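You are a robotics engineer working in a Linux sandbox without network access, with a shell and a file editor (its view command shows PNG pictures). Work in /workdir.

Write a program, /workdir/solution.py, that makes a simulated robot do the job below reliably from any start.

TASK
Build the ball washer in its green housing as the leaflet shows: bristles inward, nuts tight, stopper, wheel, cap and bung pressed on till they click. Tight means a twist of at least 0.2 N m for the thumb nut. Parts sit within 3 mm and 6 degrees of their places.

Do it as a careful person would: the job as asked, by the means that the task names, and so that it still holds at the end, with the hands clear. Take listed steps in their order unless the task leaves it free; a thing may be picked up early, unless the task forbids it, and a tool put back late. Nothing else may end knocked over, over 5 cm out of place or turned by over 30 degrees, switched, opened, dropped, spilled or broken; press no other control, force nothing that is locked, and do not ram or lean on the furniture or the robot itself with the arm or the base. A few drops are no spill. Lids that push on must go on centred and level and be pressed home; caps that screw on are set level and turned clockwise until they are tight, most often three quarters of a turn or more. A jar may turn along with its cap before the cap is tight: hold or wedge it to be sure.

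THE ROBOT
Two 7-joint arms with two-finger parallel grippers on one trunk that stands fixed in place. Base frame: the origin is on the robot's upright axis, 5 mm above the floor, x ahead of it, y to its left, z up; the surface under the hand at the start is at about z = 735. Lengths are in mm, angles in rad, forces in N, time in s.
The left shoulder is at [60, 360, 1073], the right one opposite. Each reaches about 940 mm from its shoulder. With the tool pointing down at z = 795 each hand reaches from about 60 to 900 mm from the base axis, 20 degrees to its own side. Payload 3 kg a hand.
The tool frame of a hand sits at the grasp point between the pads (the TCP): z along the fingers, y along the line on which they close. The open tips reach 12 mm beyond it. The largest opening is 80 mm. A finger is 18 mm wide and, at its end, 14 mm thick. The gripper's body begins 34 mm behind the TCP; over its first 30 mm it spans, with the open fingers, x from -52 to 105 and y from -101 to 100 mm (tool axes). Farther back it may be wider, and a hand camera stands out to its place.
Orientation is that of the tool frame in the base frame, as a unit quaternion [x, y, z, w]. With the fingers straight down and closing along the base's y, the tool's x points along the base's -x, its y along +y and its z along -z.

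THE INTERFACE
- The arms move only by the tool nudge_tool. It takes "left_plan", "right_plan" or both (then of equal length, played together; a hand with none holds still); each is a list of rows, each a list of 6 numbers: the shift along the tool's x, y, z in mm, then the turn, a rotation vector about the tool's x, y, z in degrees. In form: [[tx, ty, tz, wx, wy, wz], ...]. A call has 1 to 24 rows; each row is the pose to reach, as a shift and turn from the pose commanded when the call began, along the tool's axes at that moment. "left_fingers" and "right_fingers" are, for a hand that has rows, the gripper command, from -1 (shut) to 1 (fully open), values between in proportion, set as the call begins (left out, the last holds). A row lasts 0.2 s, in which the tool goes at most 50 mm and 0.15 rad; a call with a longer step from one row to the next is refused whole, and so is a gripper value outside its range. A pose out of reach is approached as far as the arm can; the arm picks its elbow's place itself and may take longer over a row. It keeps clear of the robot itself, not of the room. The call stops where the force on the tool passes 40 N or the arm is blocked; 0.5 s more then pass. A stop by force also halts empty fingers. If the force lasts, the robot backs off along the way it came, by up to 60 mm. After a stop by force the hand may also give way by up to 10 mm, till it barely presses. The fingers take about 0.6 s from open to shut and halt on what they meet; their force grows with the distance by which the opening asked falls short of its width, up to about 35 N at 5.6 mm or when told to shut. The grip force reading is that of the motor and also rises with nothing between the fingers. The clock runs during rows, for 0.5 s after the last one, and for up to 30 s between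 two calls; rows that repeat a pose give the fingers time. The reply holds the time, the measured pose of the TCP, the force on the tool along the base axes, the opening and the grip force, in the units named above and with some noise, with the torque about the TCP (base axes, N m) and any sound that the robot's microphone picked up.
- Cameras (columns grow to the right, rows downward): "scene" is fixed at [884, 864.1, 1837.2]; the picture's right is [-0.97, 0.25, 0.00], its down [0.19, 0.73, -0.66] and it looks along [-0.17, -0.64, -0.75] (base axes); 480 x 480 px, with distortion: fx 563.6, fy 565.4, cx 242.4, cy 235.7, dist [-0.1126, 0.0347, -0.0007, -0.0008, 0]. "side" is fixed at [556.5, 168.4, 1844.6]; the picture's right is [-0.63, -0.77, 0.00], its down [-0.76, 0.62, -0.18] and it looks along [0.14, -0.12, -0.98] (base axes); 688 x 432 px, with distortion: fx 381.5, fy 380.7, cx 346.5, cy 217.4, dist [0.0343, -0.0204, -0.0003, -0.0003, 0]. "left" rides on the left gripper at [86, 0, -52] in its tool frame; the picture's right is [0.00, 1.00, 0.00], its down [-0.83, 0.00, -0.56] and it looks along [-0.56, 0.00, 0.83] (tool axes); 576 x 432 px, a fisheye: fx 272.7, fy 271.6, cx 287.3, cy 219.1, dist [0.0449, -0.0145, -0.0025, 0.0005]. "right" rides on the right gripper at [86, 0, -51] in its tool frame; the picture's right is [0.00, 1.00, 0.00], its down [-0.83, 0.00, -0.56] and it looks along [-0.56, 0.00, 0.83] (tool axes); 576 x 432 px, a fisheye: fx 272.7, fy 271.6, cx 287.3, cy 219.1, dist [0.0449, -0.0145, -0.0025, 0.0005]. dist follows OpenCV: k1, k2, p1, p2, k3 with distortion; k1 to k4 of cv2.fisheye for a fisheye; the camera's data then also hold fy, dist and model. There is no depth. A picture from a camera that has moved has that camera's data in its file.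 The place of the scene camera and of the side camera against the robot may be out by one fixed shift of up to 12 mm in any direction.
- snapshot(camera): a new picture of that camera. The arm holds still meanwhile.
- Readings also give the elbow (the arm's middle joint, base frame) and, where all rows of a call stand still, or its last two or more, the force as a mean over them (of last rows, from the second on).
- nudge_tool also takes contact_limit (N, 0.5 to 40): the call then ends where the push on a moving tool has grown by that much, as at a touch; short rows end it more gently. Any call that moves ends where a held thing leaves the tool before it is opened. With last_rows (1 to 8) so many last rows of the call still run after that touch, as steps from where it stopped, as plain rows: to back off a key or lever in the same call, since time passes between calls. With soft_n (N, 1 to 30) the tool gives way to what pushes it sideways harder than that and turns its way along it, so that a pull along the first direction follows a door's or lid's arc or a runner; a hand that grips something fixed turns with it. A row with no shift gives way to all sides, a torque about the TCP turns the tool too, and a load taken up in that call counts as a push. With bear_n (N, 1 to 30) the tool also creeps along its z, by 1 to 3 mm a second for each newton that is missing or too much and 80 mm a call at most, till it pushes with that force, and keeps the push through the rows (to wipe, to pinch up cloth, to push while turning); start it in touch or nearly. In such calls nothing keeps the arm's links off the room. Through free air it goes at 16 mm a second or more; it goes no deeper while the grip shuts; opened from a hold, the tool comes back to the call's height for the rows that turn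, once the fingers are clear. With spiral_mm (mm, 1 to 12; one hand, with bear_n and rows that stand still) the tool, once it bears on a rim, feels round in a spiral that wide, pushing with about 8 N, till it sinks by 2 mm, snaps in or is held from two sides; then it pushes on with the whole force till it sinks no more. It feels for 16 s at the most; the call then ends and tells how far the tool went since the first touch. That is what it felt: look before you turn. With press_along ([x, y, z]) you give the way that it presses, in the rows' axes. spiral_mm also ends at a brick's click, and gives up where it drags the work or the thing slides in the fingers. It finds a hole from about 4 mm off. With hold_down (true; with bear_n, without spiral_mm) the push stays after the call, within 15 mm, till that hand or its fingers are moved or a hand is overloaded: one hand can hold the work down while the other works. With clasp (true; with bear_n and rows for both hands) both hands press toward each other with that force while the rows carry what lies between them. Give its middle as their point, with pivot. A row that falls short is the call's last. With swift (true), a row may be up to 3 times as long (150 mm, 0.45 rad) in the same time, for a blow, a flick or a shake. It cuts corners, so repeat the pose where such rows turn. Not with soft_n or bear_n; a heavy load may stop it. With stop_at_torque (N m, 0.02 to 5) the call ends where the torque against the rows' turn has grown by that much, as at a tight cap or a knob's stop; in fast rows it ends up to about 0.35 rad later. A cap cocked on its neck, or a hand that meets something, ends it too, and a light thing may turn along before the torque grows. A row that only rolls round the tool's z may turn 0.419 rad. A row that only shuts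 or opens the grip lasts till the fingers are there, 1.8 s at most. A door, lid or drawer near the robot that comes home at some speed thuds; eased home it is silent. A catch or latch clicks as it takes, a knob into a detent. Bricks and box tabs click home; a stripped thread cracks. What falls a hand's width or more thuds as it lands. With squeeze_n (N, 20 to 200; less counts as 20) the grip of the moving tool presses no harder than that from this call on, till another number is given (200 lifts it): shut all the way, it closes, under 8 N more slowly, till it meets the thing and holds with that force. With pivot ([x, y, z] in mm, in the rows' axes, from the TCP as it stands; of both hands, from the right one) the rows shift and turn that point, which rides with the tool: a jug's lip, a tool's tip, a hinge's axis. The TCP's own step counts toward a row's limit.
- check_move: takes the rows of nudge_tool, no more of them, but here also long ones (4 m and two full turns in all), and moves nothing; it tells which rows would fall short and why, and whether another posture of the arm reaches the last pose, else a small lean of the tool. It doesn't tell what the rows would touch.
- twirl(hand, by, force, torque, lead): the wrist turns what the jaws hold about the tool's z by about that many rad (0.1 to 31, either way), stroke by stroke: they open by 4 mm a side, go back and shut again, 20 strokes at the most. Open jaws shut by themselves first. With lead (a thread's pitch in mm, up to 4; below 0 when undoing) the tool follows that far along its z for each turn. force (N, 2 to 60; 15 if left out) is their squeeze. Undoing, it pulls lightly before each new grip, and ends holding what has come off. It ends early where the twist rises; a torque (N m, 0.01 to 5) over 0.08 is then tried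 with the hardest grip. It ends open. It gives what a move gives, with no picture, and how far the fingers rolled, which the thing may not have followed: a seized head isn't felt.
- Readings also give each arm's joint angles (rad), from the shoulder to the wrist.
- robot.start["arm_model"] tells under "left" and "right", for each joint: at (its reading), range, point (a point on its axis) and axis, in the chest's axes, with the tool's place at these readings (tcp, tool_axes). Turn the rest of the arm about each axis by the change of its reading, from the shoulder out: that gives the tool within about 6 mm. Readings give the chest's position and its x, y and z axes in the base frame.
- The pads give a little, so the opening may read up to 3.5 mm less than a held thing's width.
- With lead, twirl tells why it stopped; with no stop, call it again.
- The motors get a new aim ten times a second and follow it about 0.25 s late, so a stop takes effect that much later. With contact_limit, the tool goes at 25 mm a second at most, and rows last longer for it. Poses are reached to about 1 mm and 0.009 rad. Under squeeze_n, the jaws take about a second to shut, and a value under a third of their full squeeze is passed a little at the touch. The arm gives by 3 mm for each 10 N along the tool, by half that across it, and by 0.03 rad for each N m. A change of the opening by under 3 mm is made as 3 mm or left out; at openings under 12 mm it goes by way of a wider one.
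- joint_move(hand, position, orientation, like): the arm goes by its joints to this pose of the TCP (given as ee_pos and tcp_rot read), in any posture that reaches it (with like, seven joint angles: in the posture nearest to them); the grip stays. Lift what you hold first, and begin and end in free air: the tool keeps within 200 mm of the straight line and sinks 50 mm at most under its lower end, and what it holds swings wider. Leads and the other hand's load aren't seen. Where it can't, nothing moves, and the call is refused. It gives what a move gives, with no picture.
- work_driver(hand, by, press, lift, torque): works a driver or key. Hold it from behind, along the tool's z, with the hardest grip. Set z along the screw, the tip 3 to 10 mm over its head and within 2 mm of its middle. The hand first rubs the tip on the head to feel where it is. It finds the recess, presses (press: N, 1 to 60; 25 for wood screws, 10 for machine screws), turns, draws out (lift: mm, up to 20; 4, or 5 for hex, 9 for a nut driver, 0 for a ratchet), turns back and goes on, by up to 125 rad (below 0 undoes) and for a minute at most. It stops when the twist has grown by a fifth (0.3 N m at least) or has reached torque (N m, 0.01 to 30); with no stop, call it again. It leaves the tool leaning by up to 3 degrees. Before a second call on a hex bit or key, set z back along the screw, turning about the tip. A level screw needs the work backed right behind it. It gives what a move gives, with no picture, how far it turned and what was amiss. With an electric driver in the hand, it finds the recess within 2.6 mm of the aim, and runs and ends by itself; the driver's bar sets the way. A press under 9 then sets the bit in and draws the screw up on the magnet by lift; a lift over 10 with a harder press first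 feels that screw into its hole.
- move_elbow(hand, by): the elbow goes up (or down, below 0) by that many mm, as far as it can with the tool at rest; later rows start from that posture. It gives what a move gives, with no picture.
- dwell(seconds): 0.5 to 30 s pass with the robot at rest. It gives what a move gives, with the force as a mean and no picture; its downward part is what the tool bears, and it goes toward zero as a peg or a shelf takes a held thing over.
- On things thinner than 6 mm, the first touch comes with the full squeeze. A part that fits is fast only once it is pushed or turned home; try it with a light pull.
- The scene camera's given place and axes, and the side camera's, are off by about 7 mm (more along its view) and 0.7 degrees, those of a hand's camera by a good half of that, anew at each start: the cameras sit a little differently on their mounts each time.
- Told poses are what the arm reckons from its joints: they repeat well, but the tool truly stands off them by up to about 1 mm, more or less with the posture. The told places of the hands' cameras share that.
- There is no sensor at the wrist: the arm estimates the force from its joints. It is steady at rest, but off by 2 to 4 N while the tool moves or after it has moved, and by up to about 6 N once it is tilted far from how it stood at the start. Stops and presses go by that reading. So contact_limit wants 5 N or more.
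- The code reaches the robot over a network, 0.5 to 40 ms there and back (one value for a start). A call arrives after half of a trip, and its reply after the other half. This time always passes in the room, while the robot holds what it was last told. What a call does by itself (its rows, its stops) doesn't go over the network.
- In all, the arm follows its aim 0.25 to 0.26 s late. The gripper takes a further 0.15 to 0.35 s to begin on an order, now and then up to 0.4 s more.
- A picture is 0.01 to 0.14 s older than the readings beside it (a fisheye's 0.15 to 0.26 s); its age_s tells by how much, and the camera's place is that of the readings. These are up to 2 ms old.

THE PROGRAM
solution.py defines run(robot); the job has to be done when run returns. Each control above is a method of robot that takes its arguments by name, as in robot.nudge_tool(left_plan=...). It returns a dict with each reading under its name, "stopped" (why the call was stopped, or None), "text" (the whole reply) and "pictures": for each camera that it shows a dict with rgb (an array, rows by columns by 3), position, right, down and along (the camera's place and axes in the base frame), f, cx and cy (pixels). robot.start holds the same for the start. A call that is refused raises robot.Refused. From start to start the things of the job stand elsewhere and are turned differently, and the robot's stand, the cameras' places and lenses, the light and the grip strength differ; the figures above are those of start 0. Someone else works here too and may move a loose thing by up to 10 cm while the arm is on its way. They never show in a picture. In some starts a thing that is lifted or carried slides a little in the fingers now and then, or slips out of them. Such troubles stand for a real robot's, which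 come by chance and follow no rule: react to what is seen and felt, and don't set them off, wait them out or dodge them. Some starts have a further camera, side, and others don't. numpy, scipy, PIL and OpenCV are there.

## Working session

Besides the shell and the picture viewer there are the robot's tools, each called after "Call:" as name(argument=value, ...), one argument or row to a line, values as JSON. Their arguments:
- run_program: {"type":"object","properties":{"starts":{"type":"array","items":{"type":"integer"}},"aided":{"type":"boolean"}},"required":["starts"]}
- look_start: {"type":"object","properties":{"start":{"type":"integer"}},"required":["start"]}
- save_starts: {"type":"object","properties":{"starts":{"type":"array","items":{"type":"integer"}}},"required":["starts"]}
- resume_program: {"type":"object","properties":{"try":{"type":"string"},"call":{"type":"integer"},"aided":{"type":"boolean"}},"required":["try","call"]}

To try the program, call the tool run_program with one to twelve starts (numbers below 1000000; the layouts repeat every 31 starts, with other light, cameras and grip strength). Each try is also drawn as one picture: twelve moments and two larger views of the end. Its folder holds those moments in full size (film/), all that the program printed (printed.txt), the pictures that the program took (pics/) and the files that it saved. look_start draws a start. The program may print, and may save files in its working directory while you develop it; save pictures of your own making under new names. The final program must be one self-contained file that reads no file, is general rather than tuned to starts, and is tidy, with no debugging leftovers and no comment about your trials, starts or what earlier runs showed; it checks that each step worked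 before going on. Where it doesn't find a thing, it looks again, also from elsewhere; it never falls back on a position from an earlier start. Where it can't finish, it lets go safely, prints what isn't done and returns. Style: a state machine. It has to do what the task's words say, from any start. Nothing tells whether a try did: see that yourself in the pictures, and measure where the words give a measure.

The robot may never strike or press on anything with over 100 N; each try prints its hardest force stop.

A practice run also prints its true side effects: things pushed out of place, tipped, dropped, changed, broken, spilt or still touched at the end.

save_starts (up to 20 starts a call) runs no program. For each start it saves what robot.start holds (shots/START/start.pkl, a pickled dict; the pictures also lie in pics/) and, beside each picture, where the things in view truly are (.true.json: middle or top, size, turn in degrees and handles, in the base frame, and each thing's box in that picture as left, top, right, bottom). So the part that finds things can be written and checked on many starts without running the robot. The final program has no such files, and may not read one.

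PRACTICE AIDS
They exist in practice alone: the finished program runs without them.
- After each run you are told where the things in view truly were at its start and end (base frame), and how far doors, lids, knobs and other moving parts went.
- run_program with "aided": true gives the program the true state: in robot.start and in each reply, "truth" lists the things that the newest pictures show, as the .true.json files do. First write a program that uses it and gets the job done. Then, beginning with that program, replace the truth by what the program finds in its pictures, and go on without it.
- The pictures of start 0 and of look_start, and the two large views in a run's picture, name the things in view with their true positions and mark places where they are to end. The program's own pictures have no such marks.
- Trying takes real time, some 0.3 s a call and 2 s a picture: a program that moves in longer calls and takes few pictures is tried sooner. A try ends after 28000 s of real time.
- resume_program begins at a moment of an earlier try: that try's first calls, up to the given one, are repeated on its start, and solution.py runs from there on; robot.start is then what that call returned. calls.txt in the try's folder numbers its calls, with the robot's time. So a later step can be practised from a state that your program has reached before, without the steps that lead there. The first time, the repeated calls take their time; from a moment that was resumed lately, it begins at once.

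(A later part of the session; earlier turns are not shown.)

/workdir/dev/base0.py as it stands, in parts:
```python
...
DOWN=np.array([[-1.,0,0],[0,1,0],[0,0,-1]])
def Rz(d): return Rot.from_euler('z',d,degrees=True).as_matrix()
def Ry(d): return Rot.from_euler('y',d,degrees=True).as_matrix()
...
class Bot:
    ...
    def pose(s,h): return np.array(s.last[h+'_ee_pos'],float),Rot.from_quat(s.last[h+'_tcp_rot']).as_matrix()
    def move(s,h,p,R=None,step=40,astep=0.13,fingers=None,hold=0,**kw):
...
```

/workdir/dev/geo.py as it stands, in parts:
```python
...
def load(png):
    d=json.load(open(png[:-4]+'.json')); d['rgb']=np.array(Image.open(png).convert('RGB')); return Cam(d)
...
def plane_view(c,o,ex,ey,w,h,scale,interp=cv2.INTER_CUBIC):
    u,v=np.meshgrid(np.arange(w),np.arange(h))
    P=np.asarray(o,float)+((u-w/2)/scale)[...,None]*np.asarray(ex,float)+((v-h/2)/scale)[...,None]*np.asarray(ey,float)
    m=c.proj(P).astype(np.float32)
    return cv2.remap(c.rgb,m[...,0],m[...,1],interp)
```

```bash
cd /workdir && cut -c1-900 runs/003_start2/printed.txt | head -70; ls -R runs/003_start2 | head -90; head -20 runs/003_start2/calls.txt | cut -c1-300
```

```text
['Refused', 'start']
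clock: 2.2
left_ee_pos: [499.8, 400.4, 1100.5]
left_tcp_rot: [0.001, 1.0, -0.001, 0.001]
left_contact_force: [0.4, -0.4, -2.5]
left_moment: [-0.19, -0.02, -0.02]
left_width: 79.9
left_grasp_force: 0.1
left_joint angles: [0.084, -0.347, -0.162, 2.36, -0.059, 1.126, -0.045]
left_elbow: [29.9, 375.8, 1398.2]
right_ee_pos: [541.7, -344.7, 1036.8]
right_tcp_rot: [0.0, 1.0, 0.0, -0.001]
right_contact_force: [-0.4, -1.8, -0.2]
right_moment: [0.17, -0.11, 0.12]
right_width: 79.9
right_grasp_force: 0.0
right_joint angles: [0.021, -0.155, 0.009, 2.34, 0.002, 0.958, 0.03]
right_elbow: [93.0, -358.9, 1397.9]
left joints allow a turn about the tool's z of: [4.363, -2.269]
chest position: [0.2, -0.1, 1073.0]
chest axes: [[1.0, 0.0001, -0.0001], [-0.0001, 1.0, 0.0001], [0.0001, -0.0001, 1.0]] dict_keys(['stopped', 'text', 'clock', 'left_ee_pos', 'left_tcp_rot', 'left_contact_force', 'left_moment', 'left_width', 'left_grasp_force', 'left_joint angles', 'left_elbow', 'right_ee_pos', 'right_tcp_rot', 'right_contact_force', 'right_moment', 'right_width', 'right_grasp_force', 'right_joint angles', 'right_elbow', "left joints allow a turn about the tool's z of", 'chest position', 'chest axes', 'truth', 'pictures']) 1.0823278427124023
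right at [ 990. -196. 1016.] [912.6, -221.6, 1019.6] []
right at [1003.  -91. 1016.] [913.1, -220.2, 1019.9] []
right at [1016.   14. 1016.] [912.7, -217.2, 1020.3] []
right at [1029.  119. 1016.] [912.5, -215.6, 1019.4] []
right at [993. 126. 942.] [912.4, -212.6, 1018.5] []
right at [979.  21. 942.] [912.3, -209.8, 1016.9] []
right at [966. -84. 942.] [911.9, -209.0, 1016.3] []
right at [ 953. -189.  942.] [912.2, -207.9, 1014.2] []
right at [ 933. -185.  877.] [912.2, -207.6, 1012.2] []
right at [946. -80. 877.] [912.0, -206.3, 1010.0] []
right at [959.  25. 877.] [910.6, -204.1, 1008.1] []
right at [972. 130. 877.] [910.2, -202.7, 1008.4] []
taken dict_keys(['stopped', 'text', 'taken', 'truth', 'pictures']) 13.53321647644043
[{'name': 'floor brush', 'centre': [629.0, 386.0, 764.0], 'size': [106.0, 106.0, 28.0], 'yaw': -102.0, 'tilt': 0, 'foot_top_z': [750.0, 778.0]}, {'name': 'stiff brush', 'centre': [633.0, -200.0, 787.0], 'size': [30.0, 14.0, 64.0], 'yaw': -94.0, 'tilt': 0, 'foot_top_z': [755.0, 819.0]}, {'name': 'soft brush', 'centre': [626.0, -294.0, 787.0], 'size': [30.0, 14.0, 64.0], 'yaw': -94.0, 'tilt': 0, 'foot_top_z': [755.0, 819.0]}, {'name': 'stiff brush', 'centre': [629.0, -247.0, 787.0], 'size': [30.0, 14.0, 64.0], 'yaw': -94.0, 'tilt': 0, 'foot_top_z': [755.0, 819.0]}, {'name': 'soft brush', 'centre': [623.0, -341.0, 787.0], 'size': [30.0, 14.0, 64.0], 'yaw': -94.0, 'tilt': 0, 'foot_top_z': [755.0, 819.0]}, {'name': 'stiff brush', 'centre': [616.0, -435.0, 787.0], 'size': [30.0, 14.0, 64.0], 'yaw': -94.0, 'tilt': 0, 'foot_top_z': [755.0, 819.0]}, {'name': 'soft brush', 'centre': [619.0, -388.0
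right at [772.   0. 939.] [751.8, -0.6, 991.6] []
right at [772.   0. 879.] [751.3, -1.6, 990.4] []
right at [693.   0. 900.] [692.5, 0.2, 900.1] []
runs/003_start2:
calls.txt
film
film.png
pics
printed.txt
solution.py

runs/003_start2/film:
00_0s.png
01_0s.png
02_5s.png
03_5s.png
04_5s.png
05_11s.png
06_11s.png
07_16s.png
08_16s.png
09_16s.png
10_20s.png
11_20s.png

runs/003_start2/pics:
000_left.json
000_left.png
000_right.json
000_right.png
000_scene.json
000_scene.png
000_side.json
000_side.png
004_right.json
004_right.png
006_right.json
006_right.png
008_right.json
008_right.png
010_right.json
010_right.png
012_right.json
012_right.png
014_right.json
014_right.png
016_right.json
016_right.png
019_right.json
019_right.png
021_right.json
021_right.png
023_right.json
023_right.png
025_right.json
025_right.png
027_right.json
027_right.png
031_right.json
031_right.png
033_right.json
033_right.png
035_right.json
035_right.png
1 2.2 s nudge_tool
2 5.2 s nudge_tool
3 5.2 s snapshot
4 6.1 s nudge_tool
5 6.1 s snapshot
6 6.9 s nudge_tool
7 7.0 s snapshot
8 7.7 s nudge_tool
9 7.7 s snapshot
10 8.6 s nudge_tool
11 8.6 s snapshot
12 9.3 s nudge_tool
13 9.3 s snapshot
14 10.1 s nudge_tool
15 10.1 s snapshot
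16 10.9 s nudge_tool
17 10.9 s snapshot
18 11.6 s nudge_tool
19 11.6 s snapshot
20 12.3 s nudge_tool
```

View /workdir/runs/003_start2/film.png

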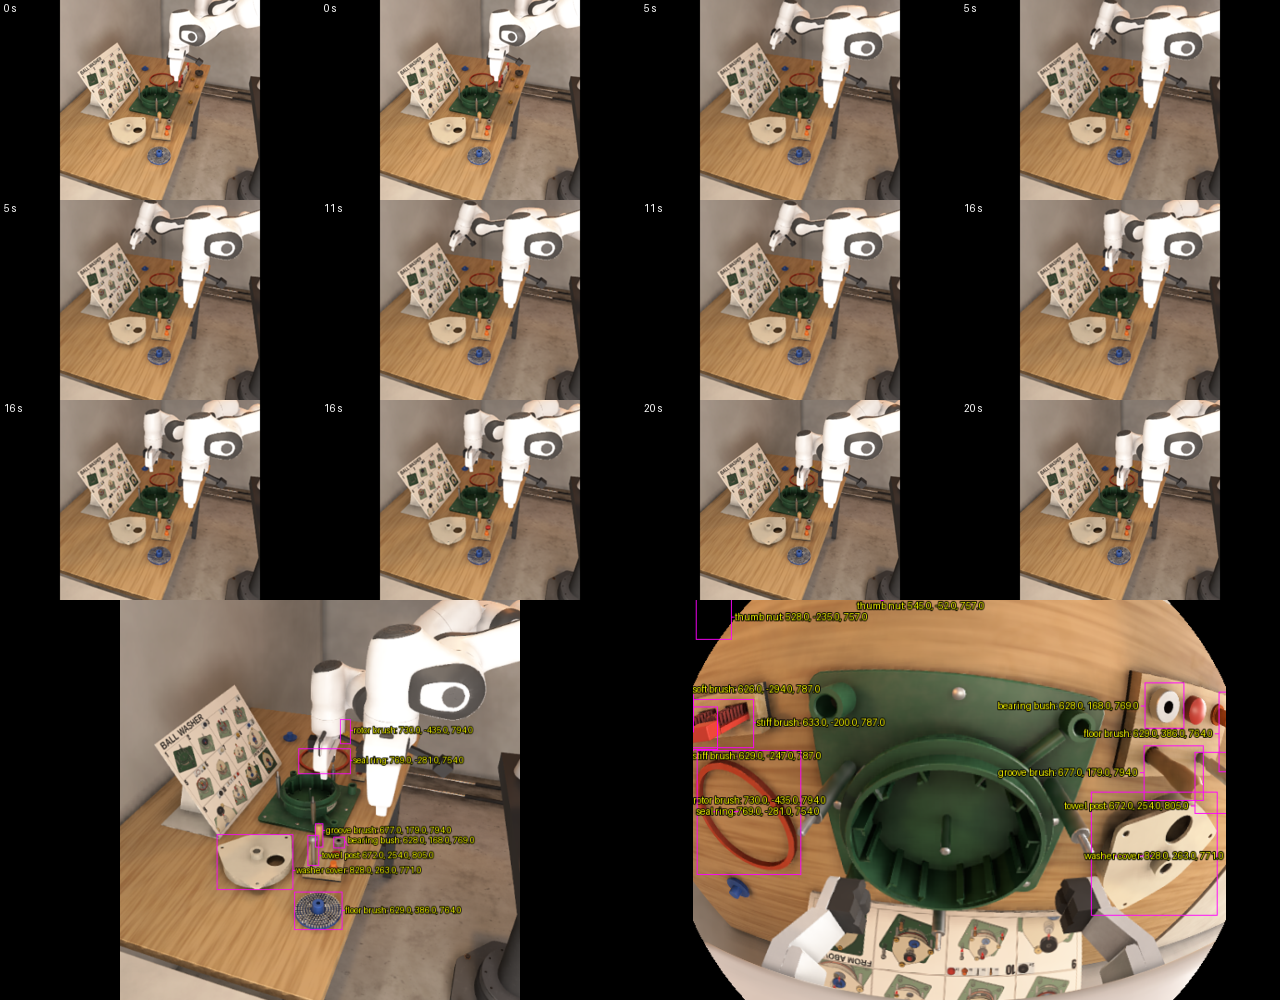

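```bash
cd /workdir && cat > dev/mont.py <<'E'
import sys
from PIL import Image, ImageDraw
# mont.py out scale cols rot files...
out,sc,cols,rot=sys.argv[1],float(sys.argv[2]),int(sys.argv[3]),int(sys.argv[4])
fs=sys.argv[5:]
ims=[Image.open(f).convert('RGB') for f in fs]
ims=[i.resize((int(i.width*sc),int(i.height*sc)),Image.LANCZOS).rotate(rot) for i in ims]
w=max(i.width for i in ims);h=max(i.height for i in ims)
M=Image.new('RGB',(w*min(cols,len(ims)),h*((len(ims)+cols-1)//cols)))
for k,(i,f) in enumerate(zip(ims,fs)):
    d=ImageDraw.Draw(i); t=f.split('/')[-1][:-4]; d.rectangle((0,0,6*len(t)+4,12),fill=(0,0,0)); d.text((2,0),t,fill=(255,255,0))
    M.paste(i,((k%cols)*w,(k//cols)*h))
M.save(out)
E
python3 dev/mont.py v/a.png 1.7 2 180 runs/003_start2/pics/0{27,31,35}_right.png
python3 - <<'E'
import json,glob
for s in (0,31,1,32,2,33):
    T={}
    for f in sorted(glob.glob(f'shots/{s}/pics/*.true.json')):
        for t in json.load(open(f))['things']: T[t['name']]=(t['centre'],t['yaw'])
    print(s,T['washer cover'],T['seal ring'],T['rotor brush'])
E
```

```text
0 ([875.0, 222.0, 756.0], -112.0) ([822.0, -322.0, 739.0], -95.0) ([762.0, -459.0, 779.0], -105.0)
31 ([875.0, 222.0, 758.0], -112.0) ([822.0, -322.0, 742.0], -95.0) ([762.0, -459.0, 781.0], -105.0)
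1 ([876.0, 211.0, 754.0], -101.0) ([768.0, -344.0, 737.0], -102.0) ([686.0, -507.0, 776.0], -100.0)
32 ([876.0, 211.0, 752.0], -101.0) ([768.0, -344.0, 736.0], -102.0) ([686.0, -507.0, 775.0], -100.0)
2 ([828.0, 263.0, 771.0], -96.0) ([769.0, -281.0, 754.0], -95.0) ([730.0, -435.0, 794.0], -97.0)
33 ([828.0, 263.0, 759.0], -96.0) ([769.0, -281.0, 742.0], -95.0) ([729.0, -435.0, 781.0], -97.0)
```

View /workdir/v/a.png

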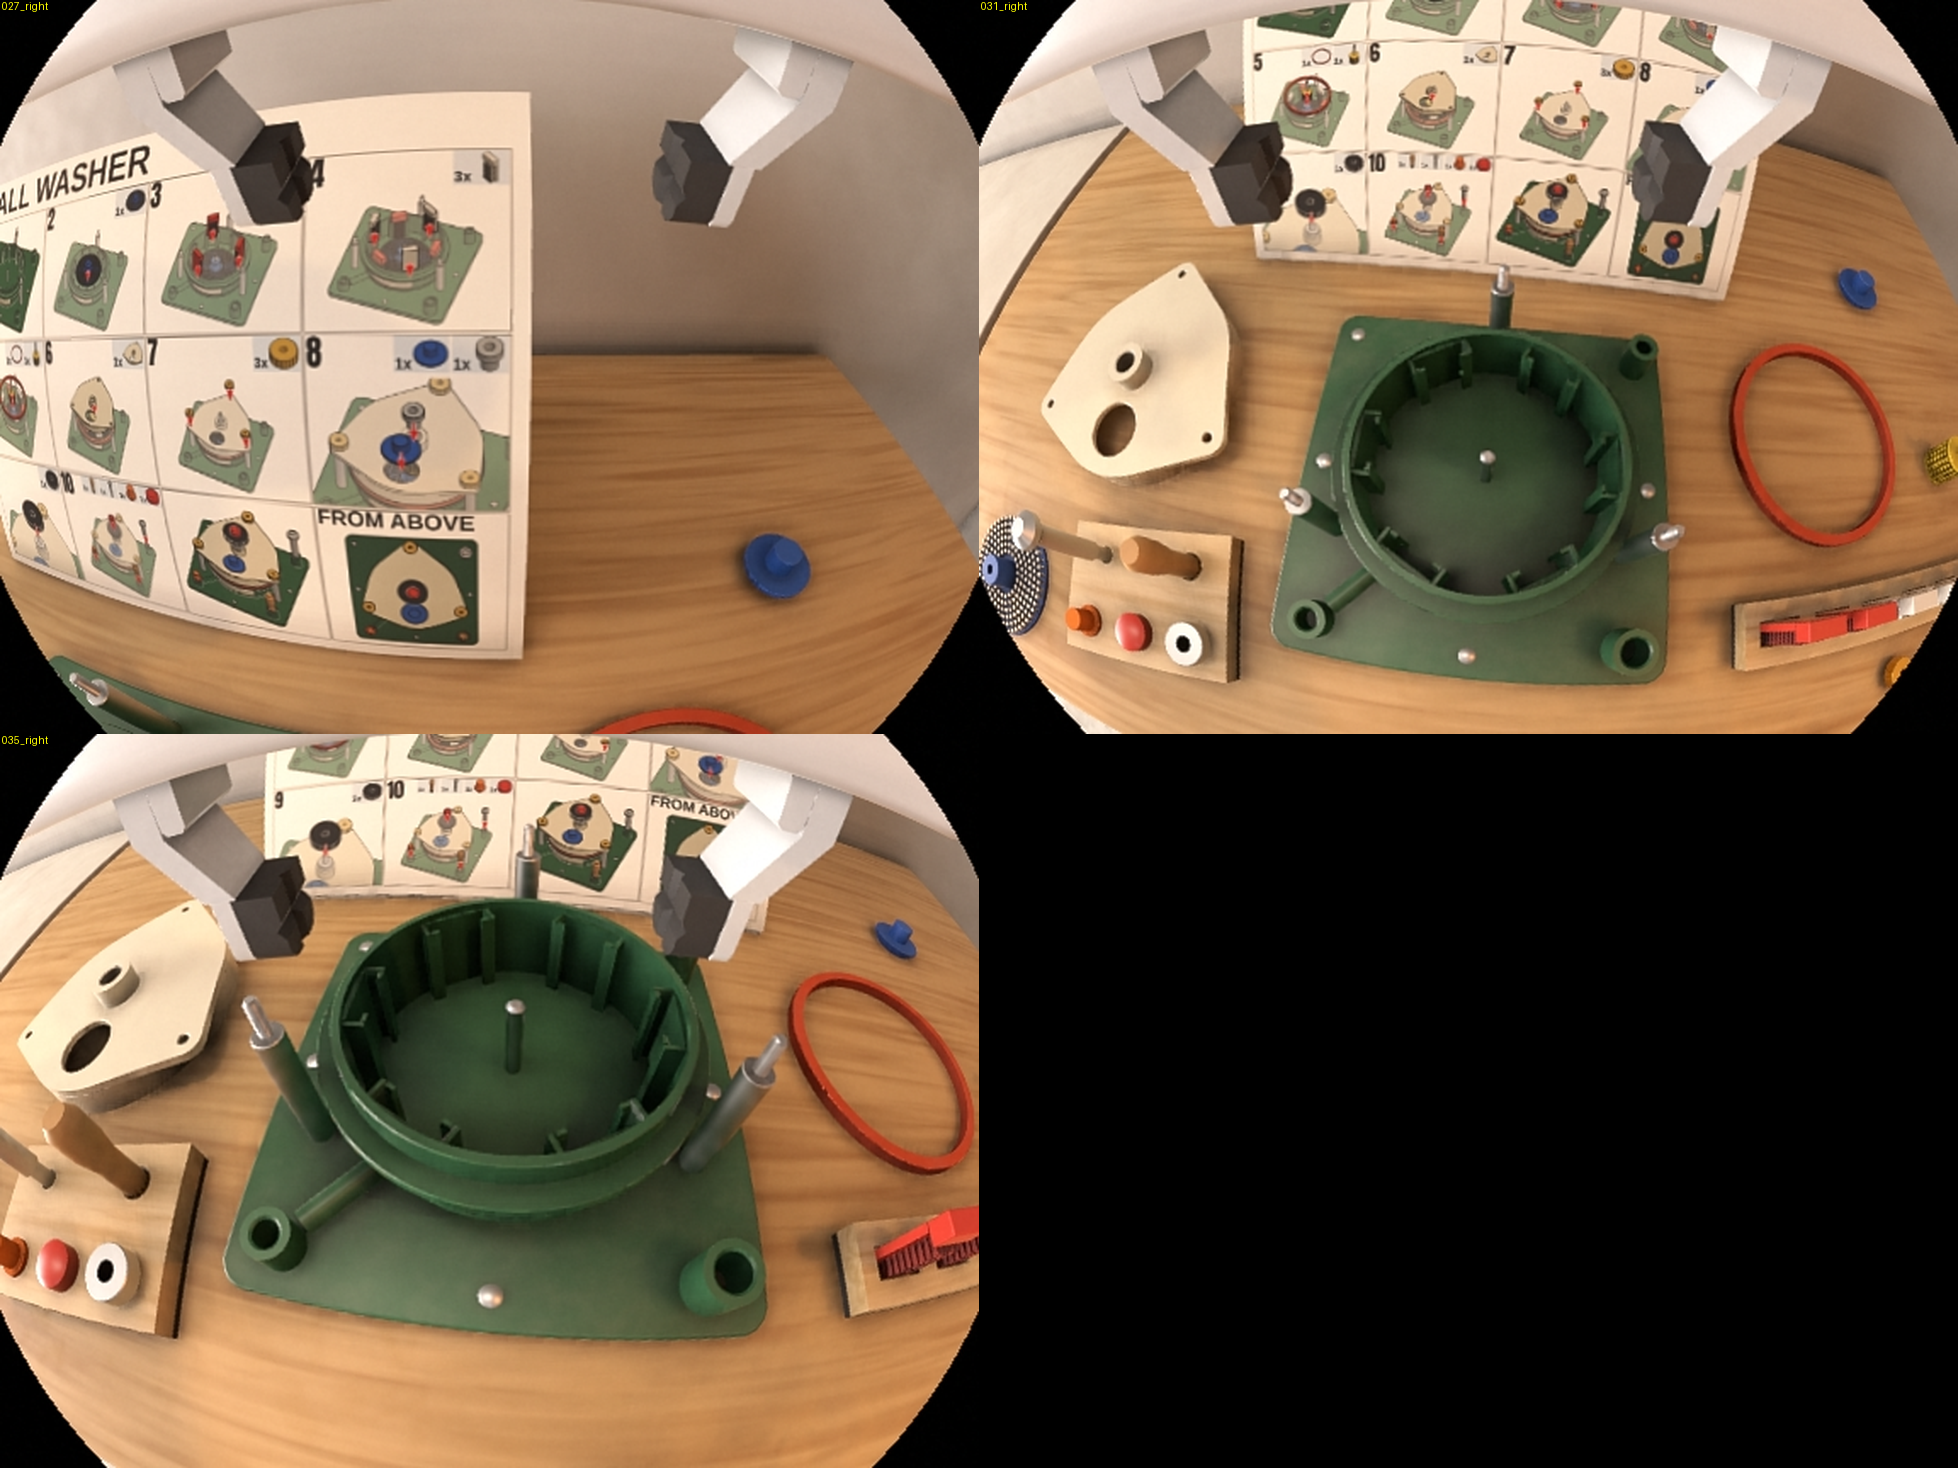

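```bash
cd /workdir/dev && cat > util.py <<'E'
import json,glob,pickle,numpy as np
from geo import *
def truth(s):
    seen={};
    for f in sorted(glob.glob(f'/workdir/shots/{s}/pics/*.true.json')):
        for t in json.load(open(f))['things']:
            t.pop('box',None); seen[json.dumps(t)]=t
    return list(seen.values())
def cams(s): return {k:load(f'/workdir/shots/{s}/pics/000_{k}.png') for k in('side','scene','left','right')}
def tablez(s): return [t for t in truth(s) if t['name']=='thumb nut'][0]['foot_top_z'][0]
E
python3 - <<'E'
from util import *
tiles=[]
for s in range(31):
    C=cams(s); z=tablez(s)
    best=None
    for k in ('side','scene'):
        im=plane_view(C[k],(750,0,z+15),(0,-1,0),(-1,0,0),700,400,0.5)
        f=im.astype(float); g=((f[...,1]>f[...,0]*1.05)&(f[...,1]>f[...,2]*1.05)&(f[...,1]<130)).astype(np.uint8)
        g[:,:200]=0;g[:,500:]=0
        g=cv2.morphologyEx(g,cv2.MORPH_CLOSE,np.ones((9,9)))
        g=cv2.morphologyEx(g,cv2.MORPH_OPEN,np.ones((15,15)))
        cs,_=cv2.findContours(g,cv2.RETR_EXTERNAL,cv2.CHAIN_APPROX_NONE)
        if not cs: continue
        c=max(cs,key=cv2.contourArea); r=cv2.minAreaRect(c)
        sc=abs(r[1][0]-122)+abs(r[1][1]-122)
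        if best is None or sc<best[0]: best=(sc,r,im,k)
    _,r,im,k=best
    x=750-(r[0][1]-200)*2;y=-(r[0][0]-350)*2;a=-((r[2]+45)%90-45)
    st=np.array([x,y])+110*np.array([np.cos(np.radians(a)),np.sin(np.radians(a))])
    L=np.array([60,360]);R=np.array([60,-360])
    cov=[t for t in truth(s) if t['name']=='washer cover'][0]['centre'][:2]
    print(s,k,round(x),round(y),round(a),np.round(r[1]),'centre L/R',round(np.linalg.norm((x,y)-L)),round(np.linalg.norm((x,y)-R)),'stud',round(np.linalg.norm(st-L)),round(np.linalg.norm(st-R)),'cover',round(np.linalg.norm(cov-L)))
    cv2.putText(im,str(s),(5,25),0,1,(255,255,0),2)
    for S in (L,R): cv2.circle(im,(int(350-S[1]/2),int(200+(750-S[0])/2)),395,(0,255,255),1)
    tiles.append(im)
for j in range(3):
    t=tiles[j*12:j*12+12]; t+=[t[0]*0]*(12-len(t))
    Image.fromarray(np.vstack([np.hstack(t[i*3:i*3+3]) for i in range(4)])).save(f'../v/top{j}.png')
E
```

```text
0 side 775 -41 -5 [120. 121.] centre L/R 820 783 stud 921 881 cover 827
1 side 765 -84 -11 [119. 121.] centre L/R 833 757 stud 937 852 cover 829
2 side 751 -24 -6 [116. 118.] centre L/R 790 768 stud 892 864 cover 774
3 scene 750 -11 -7 [122.  94.] centre L/R 783 773 stud 886 866 cover 783
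4 side 777 -146 -15 [118. 119.] centre L/R 878 748 stud 981 844 cover 896
5 scene 750 -8 -4 [122. 120.] centre L/R 782 775 stud 884 870 cover 783
6 side 741 138 7 [120. 120.] centre L/R 716 843 stud 817 941 cover 745
7 scene 728 185 10 [119. 124.] centre L/R 690 862 stud 791 960 cover 783
8 side 750 162 8 [121. 120.] centre L/R 718 865 stud 819 963 cover 715
9 side 768 -42 -6 [120. 120.] centre L/R 814 776 stud 916 873 cover 860
10 side 729 -100 -12 [119. 121.] centre L/R 812 717 stud 914 812 cover 828
11 side 736 -16 0 [118. 128.] centre L/R 774 758 stud 871 858 cover 815
12 side 748 -105 -11 [121. 121.] centre L/R 830 733 stud 933 829 cover 886
13 side 754 -69 -10 [121. 121.] centre L/R 816 752 stud 919 847 cover 825
14 side 735 -109 -15 [120. 119.] centre L/R 822 721 stud 926 813 cover 834
15 side 743 -59 -8 [119. 119.] centre L/R 801 746 stud 903 842 cover 808
16 side 794 65 -14 [120. 119.] centre L/R 791 848 stud 900 930 cover 869
17 scene 756 14 -2 [118. 118.] centre L/R 777 790 stud 878 887 cover 800
18 side 737 93 3 [120. 119.] centre L/R 728 814 stud 829 911 cover 715
19 side 738 150 9 [120. 120.] centre L/R 710 848 stud 810 947 cover 742
20 side 759 50 -1 [119. 120.] centre L/R 765 811 stud 867 907 cover 770
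21 side 753 -45 -7 [120. 121.] centre L/R 802 761 stud 904 857 cover 886
22 side 734 -82 -11 [119. 120.] centre L/R 806 729 stud 908 823 cover 813
23 side 750 -74 -11 [118. 120.] centre L/R 815 747 stud 919 840 cover 868
24 scene 733 -52 0 [107. 124.] centre L/R 789 740 stud 885 841 cover 810
25 side 762 41 -1 [119. 119.] centre L/R 771 808 stud 873 905 cover 777
26 scene 749 -65 -8 [122. 121.] centre L/R 809 749 stud 911 845 cover 800
27 scene 733 -54 -8 [121. 121.] centre L/R 790 739 stud 892 835 cover 819
28 scene 750 122 4 [119. 122.] centre L/R 730 841 stud 832 937 cover 742
29 side 751 15 -2 [119. 120.] centre L/R 772 786 stud 874 882 cover 795
30 side 804 -16 -6 [120. 120.] centre L/R 834 819 stud 937 915 cover 851
```

View /workdir/v/top1.png

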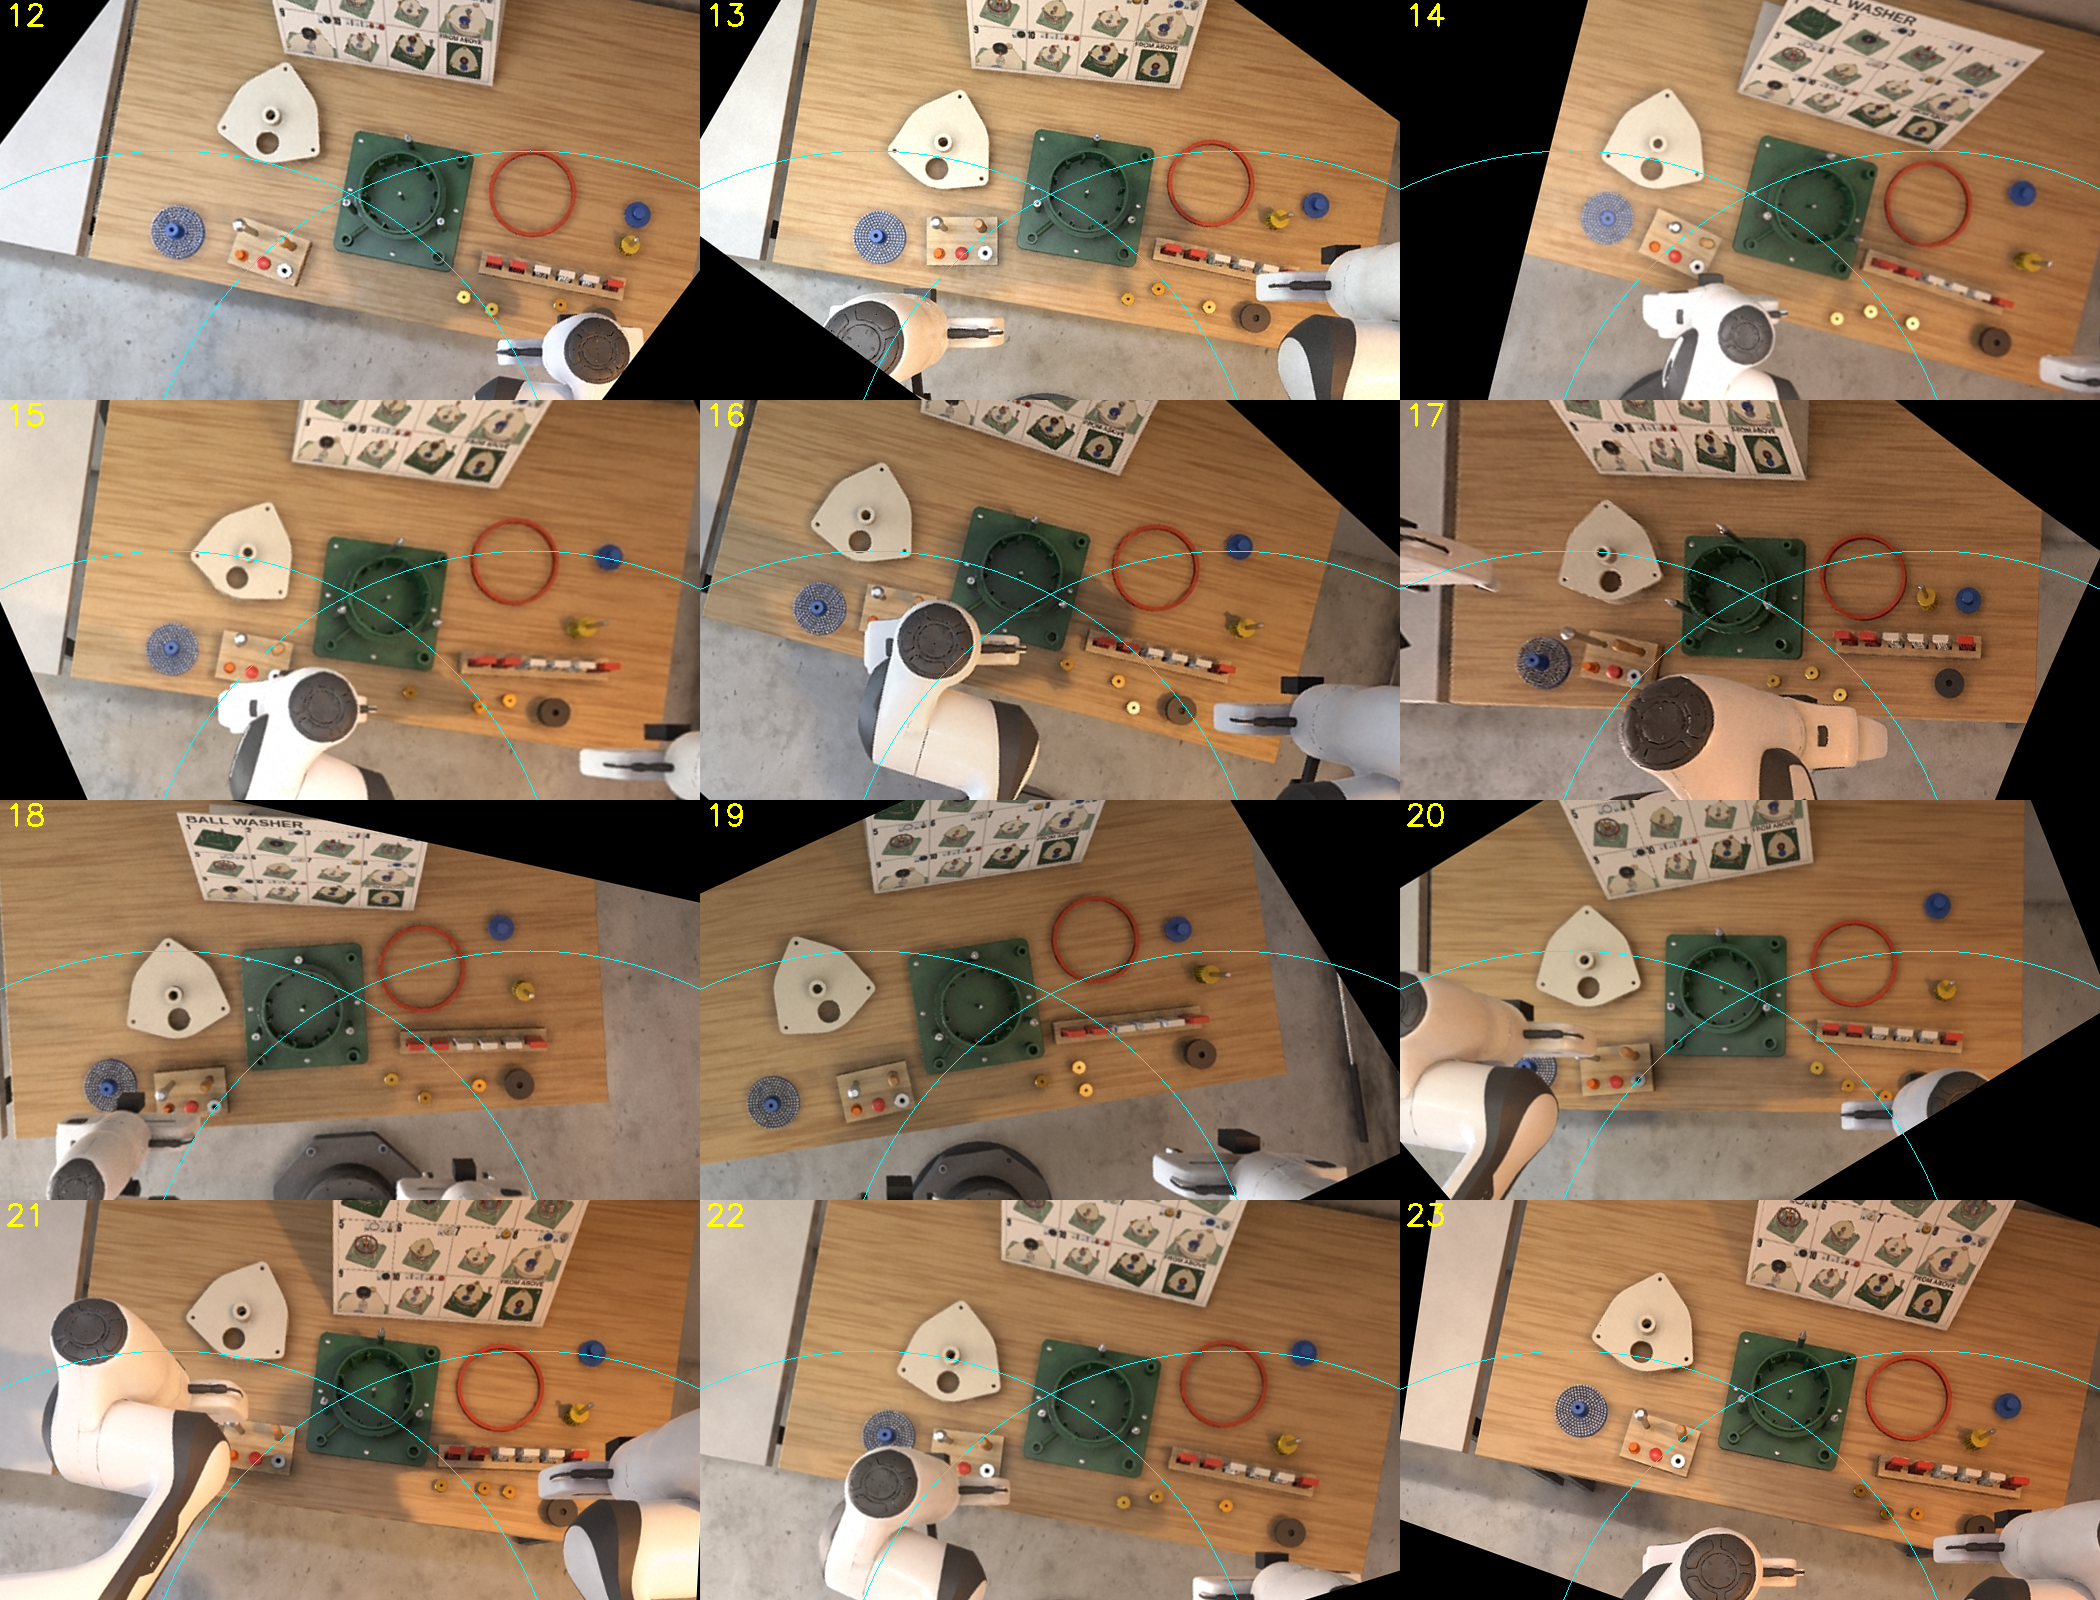

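```bash
cd /workdir && cat dev/base0.py > solution.py; cat >> solution.py <<'E'
def orif(yaw,tilt,roll): return Rz(yaw)@Ry(-tilt)@DOWN@Rz(roll)
def chk(b,h,p,R):
    p0,R0=b.pose(h)
    t=R0.T@(np.asarray(p,float)-p0); w=Rot.from_matrix(R0.T@R).as_rotvec(degrees=True)
    return b.r.check_move(**{h+'_plan':[[*map(float,t),*map(float,w)]]})
def run(robot):
    b=Bot(robot)
    b.move('left',[600,360,1100])
    r=b.move('right',[600,-360,1100])
    print(r['text'])
    # hand shape: right camera looks at left hand
    b.move('left',[550,150,1000])
    b.move('right',[550,-130,1050],orif(80,55,0)); robot.snapshot(camera='right')
    b.move('left',[550,100,1000],fingers=0); robot.snapshot(camera='right');robot.snapshot(camera='left')
    print(b.last['text'])
    b.move('left',[550,20,1000],orif(-90,0,0),fingers=30); robot.snapshot(camera='right');robot.snapshot(camera='left')
    print(b.last['text'])
    b.move('left',[600,360,1100],orif(0,0,0))
    b.move('right',[600,-360,1100],orif(0,0,0))
    for roll in (90,180):
        r=b.move('right',[600,-360,1100],orif(0,0,roll)); print(r['right_joint angles'],r["right joints allow a turn about the tool's z of"])
        r=b.move('left',[600,360,1100],orif(0,0,roll)); print(r['left_joint angles'],r["left joints allow a turn about the tool's z of"])
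    R=orif(0,35,180)
    b.move('left',[800,360,900],R)
    for x in (940,950,955,960,965,970,975,980):
        r=chk(b,'left',[x,360,900],R); print(x,r['text'],[k for k in r])
    for x in (930,950,955,960,965,970,975,980):
        r=b.move('left',[x,360,900],R,step=5); print(x,r['left_ee_pos'],r['left_tcp_rot'],r['left_joint angles'],r['left_contact_force'],r['clock'],r['text'].split('clock')[0],r['text'].split('chest axes')[1][70:])
    robot.snapshot(camera='left')
    for x in (960,964,968,970,972,974,976,980):
        try:
            r=robot.joint_move(hand='left',position=[x,360,900],orientation=list(map(float,Rot.from_matrix(R).as_quat())))
            print('J',x,r['left_ee_pos'],r['left_tcp_rot'],r['left_joint angles'],r['clock'],r['text'].split('clock')[0],r['text'].split('chest axes')[1][70:])
        except robot.Refused as e: print(x,'refused',e)
E
```

```text
(no output)
```

Call:
run_program(
  starts=[2],
)

```text
start 2: the program ran to its end; ended at 54 s after 44 calls; force stops 0; side effects: none; picture: runs/004_start2/film.png
truly, at the start (base frame, mm): floor brush middle [629.0, 386.0, 764.0], turned -102.0 degrees; stiff brush middle [633.0, -200.0, 787.0], turned -94.0 degrees; soft brush middle [626.0, -294.0, 787.0], turned -94.0 degrees; stiff brush middle [629.0, -247.0, 787.0], turned -94.0 degrees; soft brush middle [623.0, -341.0, 787.0], turned -94.0 degrees; stiff brush middle [616.0, -435.0, 787.0], turned -94.0 degrees; soft brush middle [619.0, -388.0, 787.0], turned -94.0 degrees; rotor brush middle [730.0, -435.0, 794.0], turned -97.0 degrees; seal ring middle [769.0, -281.0, 754.0], turned -95.0 degrees; washer cover middle [828.0, 263.0, 771.0], turned -96.0 degrees; bearing bush middle [628.0, 168.0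, 769.0], turned -86.0 degrees; towel post middle [672.0, 254.0, 805.0], turned -86.0 degrees; groove brush middle [677.0, 179.0, 794.0], turned -86.0 degrees; thumb nut middle [545.0, -52.0, 757.0], turned -105.0 degrees; thumb nut middle [528.0, -235.0, 757.0], turned -79.0 degrees; thumb nut middle [567.0, -326.0, 757.0], turned -86.0 degrees
truly, at the end (base frame, mm): floor brush middle [629.0, 386.0, 764.0], turned -102.0 degrees; stiff brush middle [633.0, -200.0, 787.0], turned -94.0 degrees; soft brush middle [626.0, -294.0, 787.0], turned -94.0 degrees; stiff brush middle [629.0, -247.0, 787.0], turned -94.0 degrees; soft brush middle [623.0, -341.0, 787.0], turned -94.0 degrees; stiff brush middle [616.0, -435.0, 787.0], turned -94.0 degrees; soft brush middle [619.0, -388.0, 787.0], turned -94.0 degrees; rotor brush middle [730.0, -435.0, 794.0], turned -97.0 degrees; seal ring middle [769.0, -281.0, 754.0], turned -95.0 degrees; washer cover middle [828.0, 263.0, 771.0], turned -96.0 degrees; bearing bush middle [628.0, 168.0, 769.0], turned -86.0 degrees; towel post middle [672.0, 254.0, 805.0], turned -86.0 degrees; groove brush middle [677.0, 179.0, 794.0], turned -86.0 degrees; thumb nut middle [545.0, -52.0, 757.0], turned -105.0 degrees; thumb nut middle [528.0, -235.0, 757.0], turned -79.0 degrees; thumb nut middle [567.0, -326.0, 757.0], turned -86.0 degrees
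, 'text', 'every row is in reach', 'pictures']
955 every row is in reach ['stopped', 'text', 'every row is in reach', 'pictures']
960 every row is in reach ['stopped', 'text', 'every row is in reach', 'pictures']
965 every row is in reach ['stopped', 'text', 'every row is in reach', 'pictures']
970 every row is in reach ['stopped', 'text', 'every row is in reach', 'pictures']
975 left hand would fall short: row 1 (row 1: the arm is stretched; short by 7.0 mm and 0.0 rad; no clear posture reaches the last pose from here) ['stopped', 'text', 'left hand would fall short', 'pictures']
980 left hand would fall short: row 1 (row 1: the arm is stretched; short by 13.0 mm and 0.0 rad; no clear posture reaches the last pose from here) ['stopped', 'text', 'left hand would fall short', 'pictures']
930 [929.4, 359.8, 899.5] [0.954, -0.001, 0.301, 0.0] [0.016, 1.033, -0.021, 1.127, 0.037, 0.37, -3.164] [0.5, 1.8, -0.1] 42.1  
950 [950.2, 360.3, 900.9] [0.954, 0.002, 0.301, 0.002] [0.01, 1.147, -0.019, 0.915, 0.033, 0.469, -3.152] [0.2, -1.4, -2.1] 43.6  
955 [955.1, 359.9, 900.5] [0.954, 0.002, 0.301, 0.002] [0.01, 1.182, -0.019, 0.852, 0.031, 0.497, -3.15] [-1.4, 1.2, -0.9] 44.4  
960 [960.1, 360.4, 899.9] [0.954, 0.001, 0.299, -0.002] [0.012, 1.23, -0.024, 0.761, 0.024, 0.543, -3.145] [0.1, -1.7, -2.1] 45.1  
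965 [964.7, 359.3, 899.7] [0.954, -0.003, 0.299, -0.001] [0.009, 1.288, -0.019, 0.653, 0.023, 0.592, -3.154] [1.2, -0.5, 1.0] 45.8  
970 [968.2, 361.5, 900.2] [0.953, 0.002, 0.304, 0.001] [-0.148, 1.438, 0.559, 0.449, -0.651, 0.707, -3.004] [-0.3, 1.3, -1.0] 47.8  
975 [968.7, 360.9, 900.8] [0.952, 0.003, 0.305, 0.001] [-0.099, 1.403, 0.342, 0.471, -0.403, 0.677, -3.047] [1.1, 1.5, -1.4] 49.4  
980 [968.6, 361.0, 900.1] [0.953, 0.003, 0.304, 0.001] [-0.096, 1.407, 0.339, 0.466, -0.398, 0.679, -3.049] [1.3, 1.3, -0.9] 50.1  
J 960 [959.9, 360.0, 899.8] [0.954, 0.002, 0.301, -0.003] [-0.147, 1.253, 0.321, 0.754, -0.438, 0.565, -2.976] 51.3  
J 964 [963.9, 359.6, 900.2] [0.954, 0.002, 0.3, -0.002] [-0.129, 1.3, 0.326, 0.663, -0.426, 0.607, -2.998] 52.1  
J 968 [967.5, 360.0, 900.1] [0.954, 0.0, 0.3, 0.0] [-0.052, 1.358, 0.161, 0.531, -0.195, 0.651, -3.089] 53.1  
J 970 [967.5, 359.7, 900.2] [0.954, 0.0, 0.3, 0.0] [-0.024, 1.354, 0.075, 0.532, -0.096, 0.646, -3.114] 54.0  
972 refused it found no way there; nothing moved
974 refused it found no way there; nothing moved
976 refused it found no way there; nothing moved
980 refused it found no way there; nothing moved
```

```bash
cd /workdir && grep -v -e elbow -e chest runs/004_start2/printed.txt | cut -c1-250 | head -60; ls runs/004_start2/pics; python3 dev/mont.py v/a.png 1.5 2 180 $(ls runs/004_start2/pics/*.png | grep -v 000_)
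```

```text
clock: 2.9
left_ee_pos: [600.1, 359.8, 1100.5]
left_tcp_rot: [0.0, 1.0, 0.0, 0.0]
left_contact_force: [0.9, -1.0, -1.3]
left_moment: [-0.03, -0.12, 0.02]
left_width: 79.9
left_grasp_force: 0.0
left_joint angles: [0.105, -0.044, -0.103, 2.044, -0.005, 1.141, 0.003]
right_ee_pos: [599.4, -360.5, 1100.0]
right_tcp_rot: [0.0, 1.0, 0.0, -0.001]
right_contact_force: [0.9, 2.3, -1.4]
right_moment: [-0.27, 0.05, 0.27]
right_width: 79.9
right_grasp_force: 0.1
right_joint angles: [0.007, -0.044, -0.007, 2.044, 0.0, 1.143, 0.0]
right joints allow a turn about the tool's z of: [1.92, -3.491]
clock: 9.2
left_ee_pos: [550.2, 99.8, 999.9]
left_tcp_rot: [-0.002, 1.0, 0.002, 0.0]
left_contact_force: [1.9, -1.3, -0.7]
left_moment: [-0.03, 0.2, 0.02]
left_width: 0.0
left_grasp_force: 28.7
left_joint angles: [0.34, 0.103, 0.152, 2.133, -0.024, 0.909, 0.508]
right_ee_pos: [550.6, -129.6, 1049.7]
right_tcp_rot: [-0.57, 0.68, 0.297, 0.353]
right_contact_force: [-1.7, -0.8, 0.9]
right_moment: [0.08, -0.36, -0.25]
right_width: 79.9
right_grasp_force: 0.0
right_joint angles: [0.37, -0.075, -0.115, 2.368, 1.295, 0.876, -2.056]
left joints allow a turn about the tool's z of: [4.189, -1.571]
clock: 12.4
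left_ee_pos: [549.5, 19.9, 1000.9]
left_tcp_rot: [0.71, 0.705, -0.003, -0.001]
left_contact_force: [2.7, -0.7, 1.6]
left_moment: [-0.03, 0.29, 0.16]
left_width: 30.1
left_grasp_force: 0.1
left_joint angles: [0.309, 0.225, 0.312, 1.976, -0.079, 0.955, -0.918]
right_ee_pos: [550.7, -129.8, 1049.8]
right_tcp_rot: [-0.57, 0.68, 0.296, 0.354]
right_contact_force: [-0.7, -1.2, 1.1]
right_moment: [0.04, -0.32, -0.11]
right_width: 79.9
right_grasp_force: 0.2
right_joint angles: [0.37, -0.075, -0.115, 2.368, 1.295, 0.876, -2.056]
left joints allow a turn about the tool's z of: [2.793, -2.967]
[-0.019, -0.044, 0.021, 2.047, 0.003, 1.136, 1.571] [0.349, -5.061]
[0.028, -0.045, -0.028, 2.046, 0.0, 1.141, -1.576] [1.92, -3.665]
[-2.094, -1.71, 0.953, 1.916, 1.492, 2.199, 2.073] [0.0, -5.76]
[0.058, -0.045, -0.058, 2.046, 0.002, 1.138, -3.152] [0.349, -5.061]
940 every row is in reach ['stopped', 'text', 'every row is in reach', 'pictures']
950 every row is in reach ['stopped', 'text', 'every row is in reach', 'pictures']
955 every row is in reach ['stopped', 'text', 'every row is in reach', 'pictures']
960 every row is in reach ['stopped', 'text', 'every row is in reach', 'pictures']
965 every row is in reach ['stopped', 'text', 'every row is in reach', 'pictures']
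970 every row is in reach ['stopped', 'text', 'every row is in reach', 'pictures']
975 left hand would fall short: row 1 (row 1: the arm is stretched; short by 7.0 mm and 0.0 rad; no clear posture reaches the last pose from here) ['stopped', 'text', 'left hand would fall short', 'pictures']
980 left hand would fall short: row 1 (row 1: the arm is stretched; short by 13.0 mm and 0.0 rad; no clear posture reaches the last pose from here) ['stopped', 'text', 'left hand would fall short', 'pictures']
000_left.json
000_left.png
000_right.json
000_right.png
000_scene.json
000_scene.png
000_side.json
000_side.png
006_right.json
006_right.png
008_right.json
008_right.png
009_left.json
009_left.png
011_right.json
011_right.png
012_left.json
012_left.png
043_left.json
043_left.png
```

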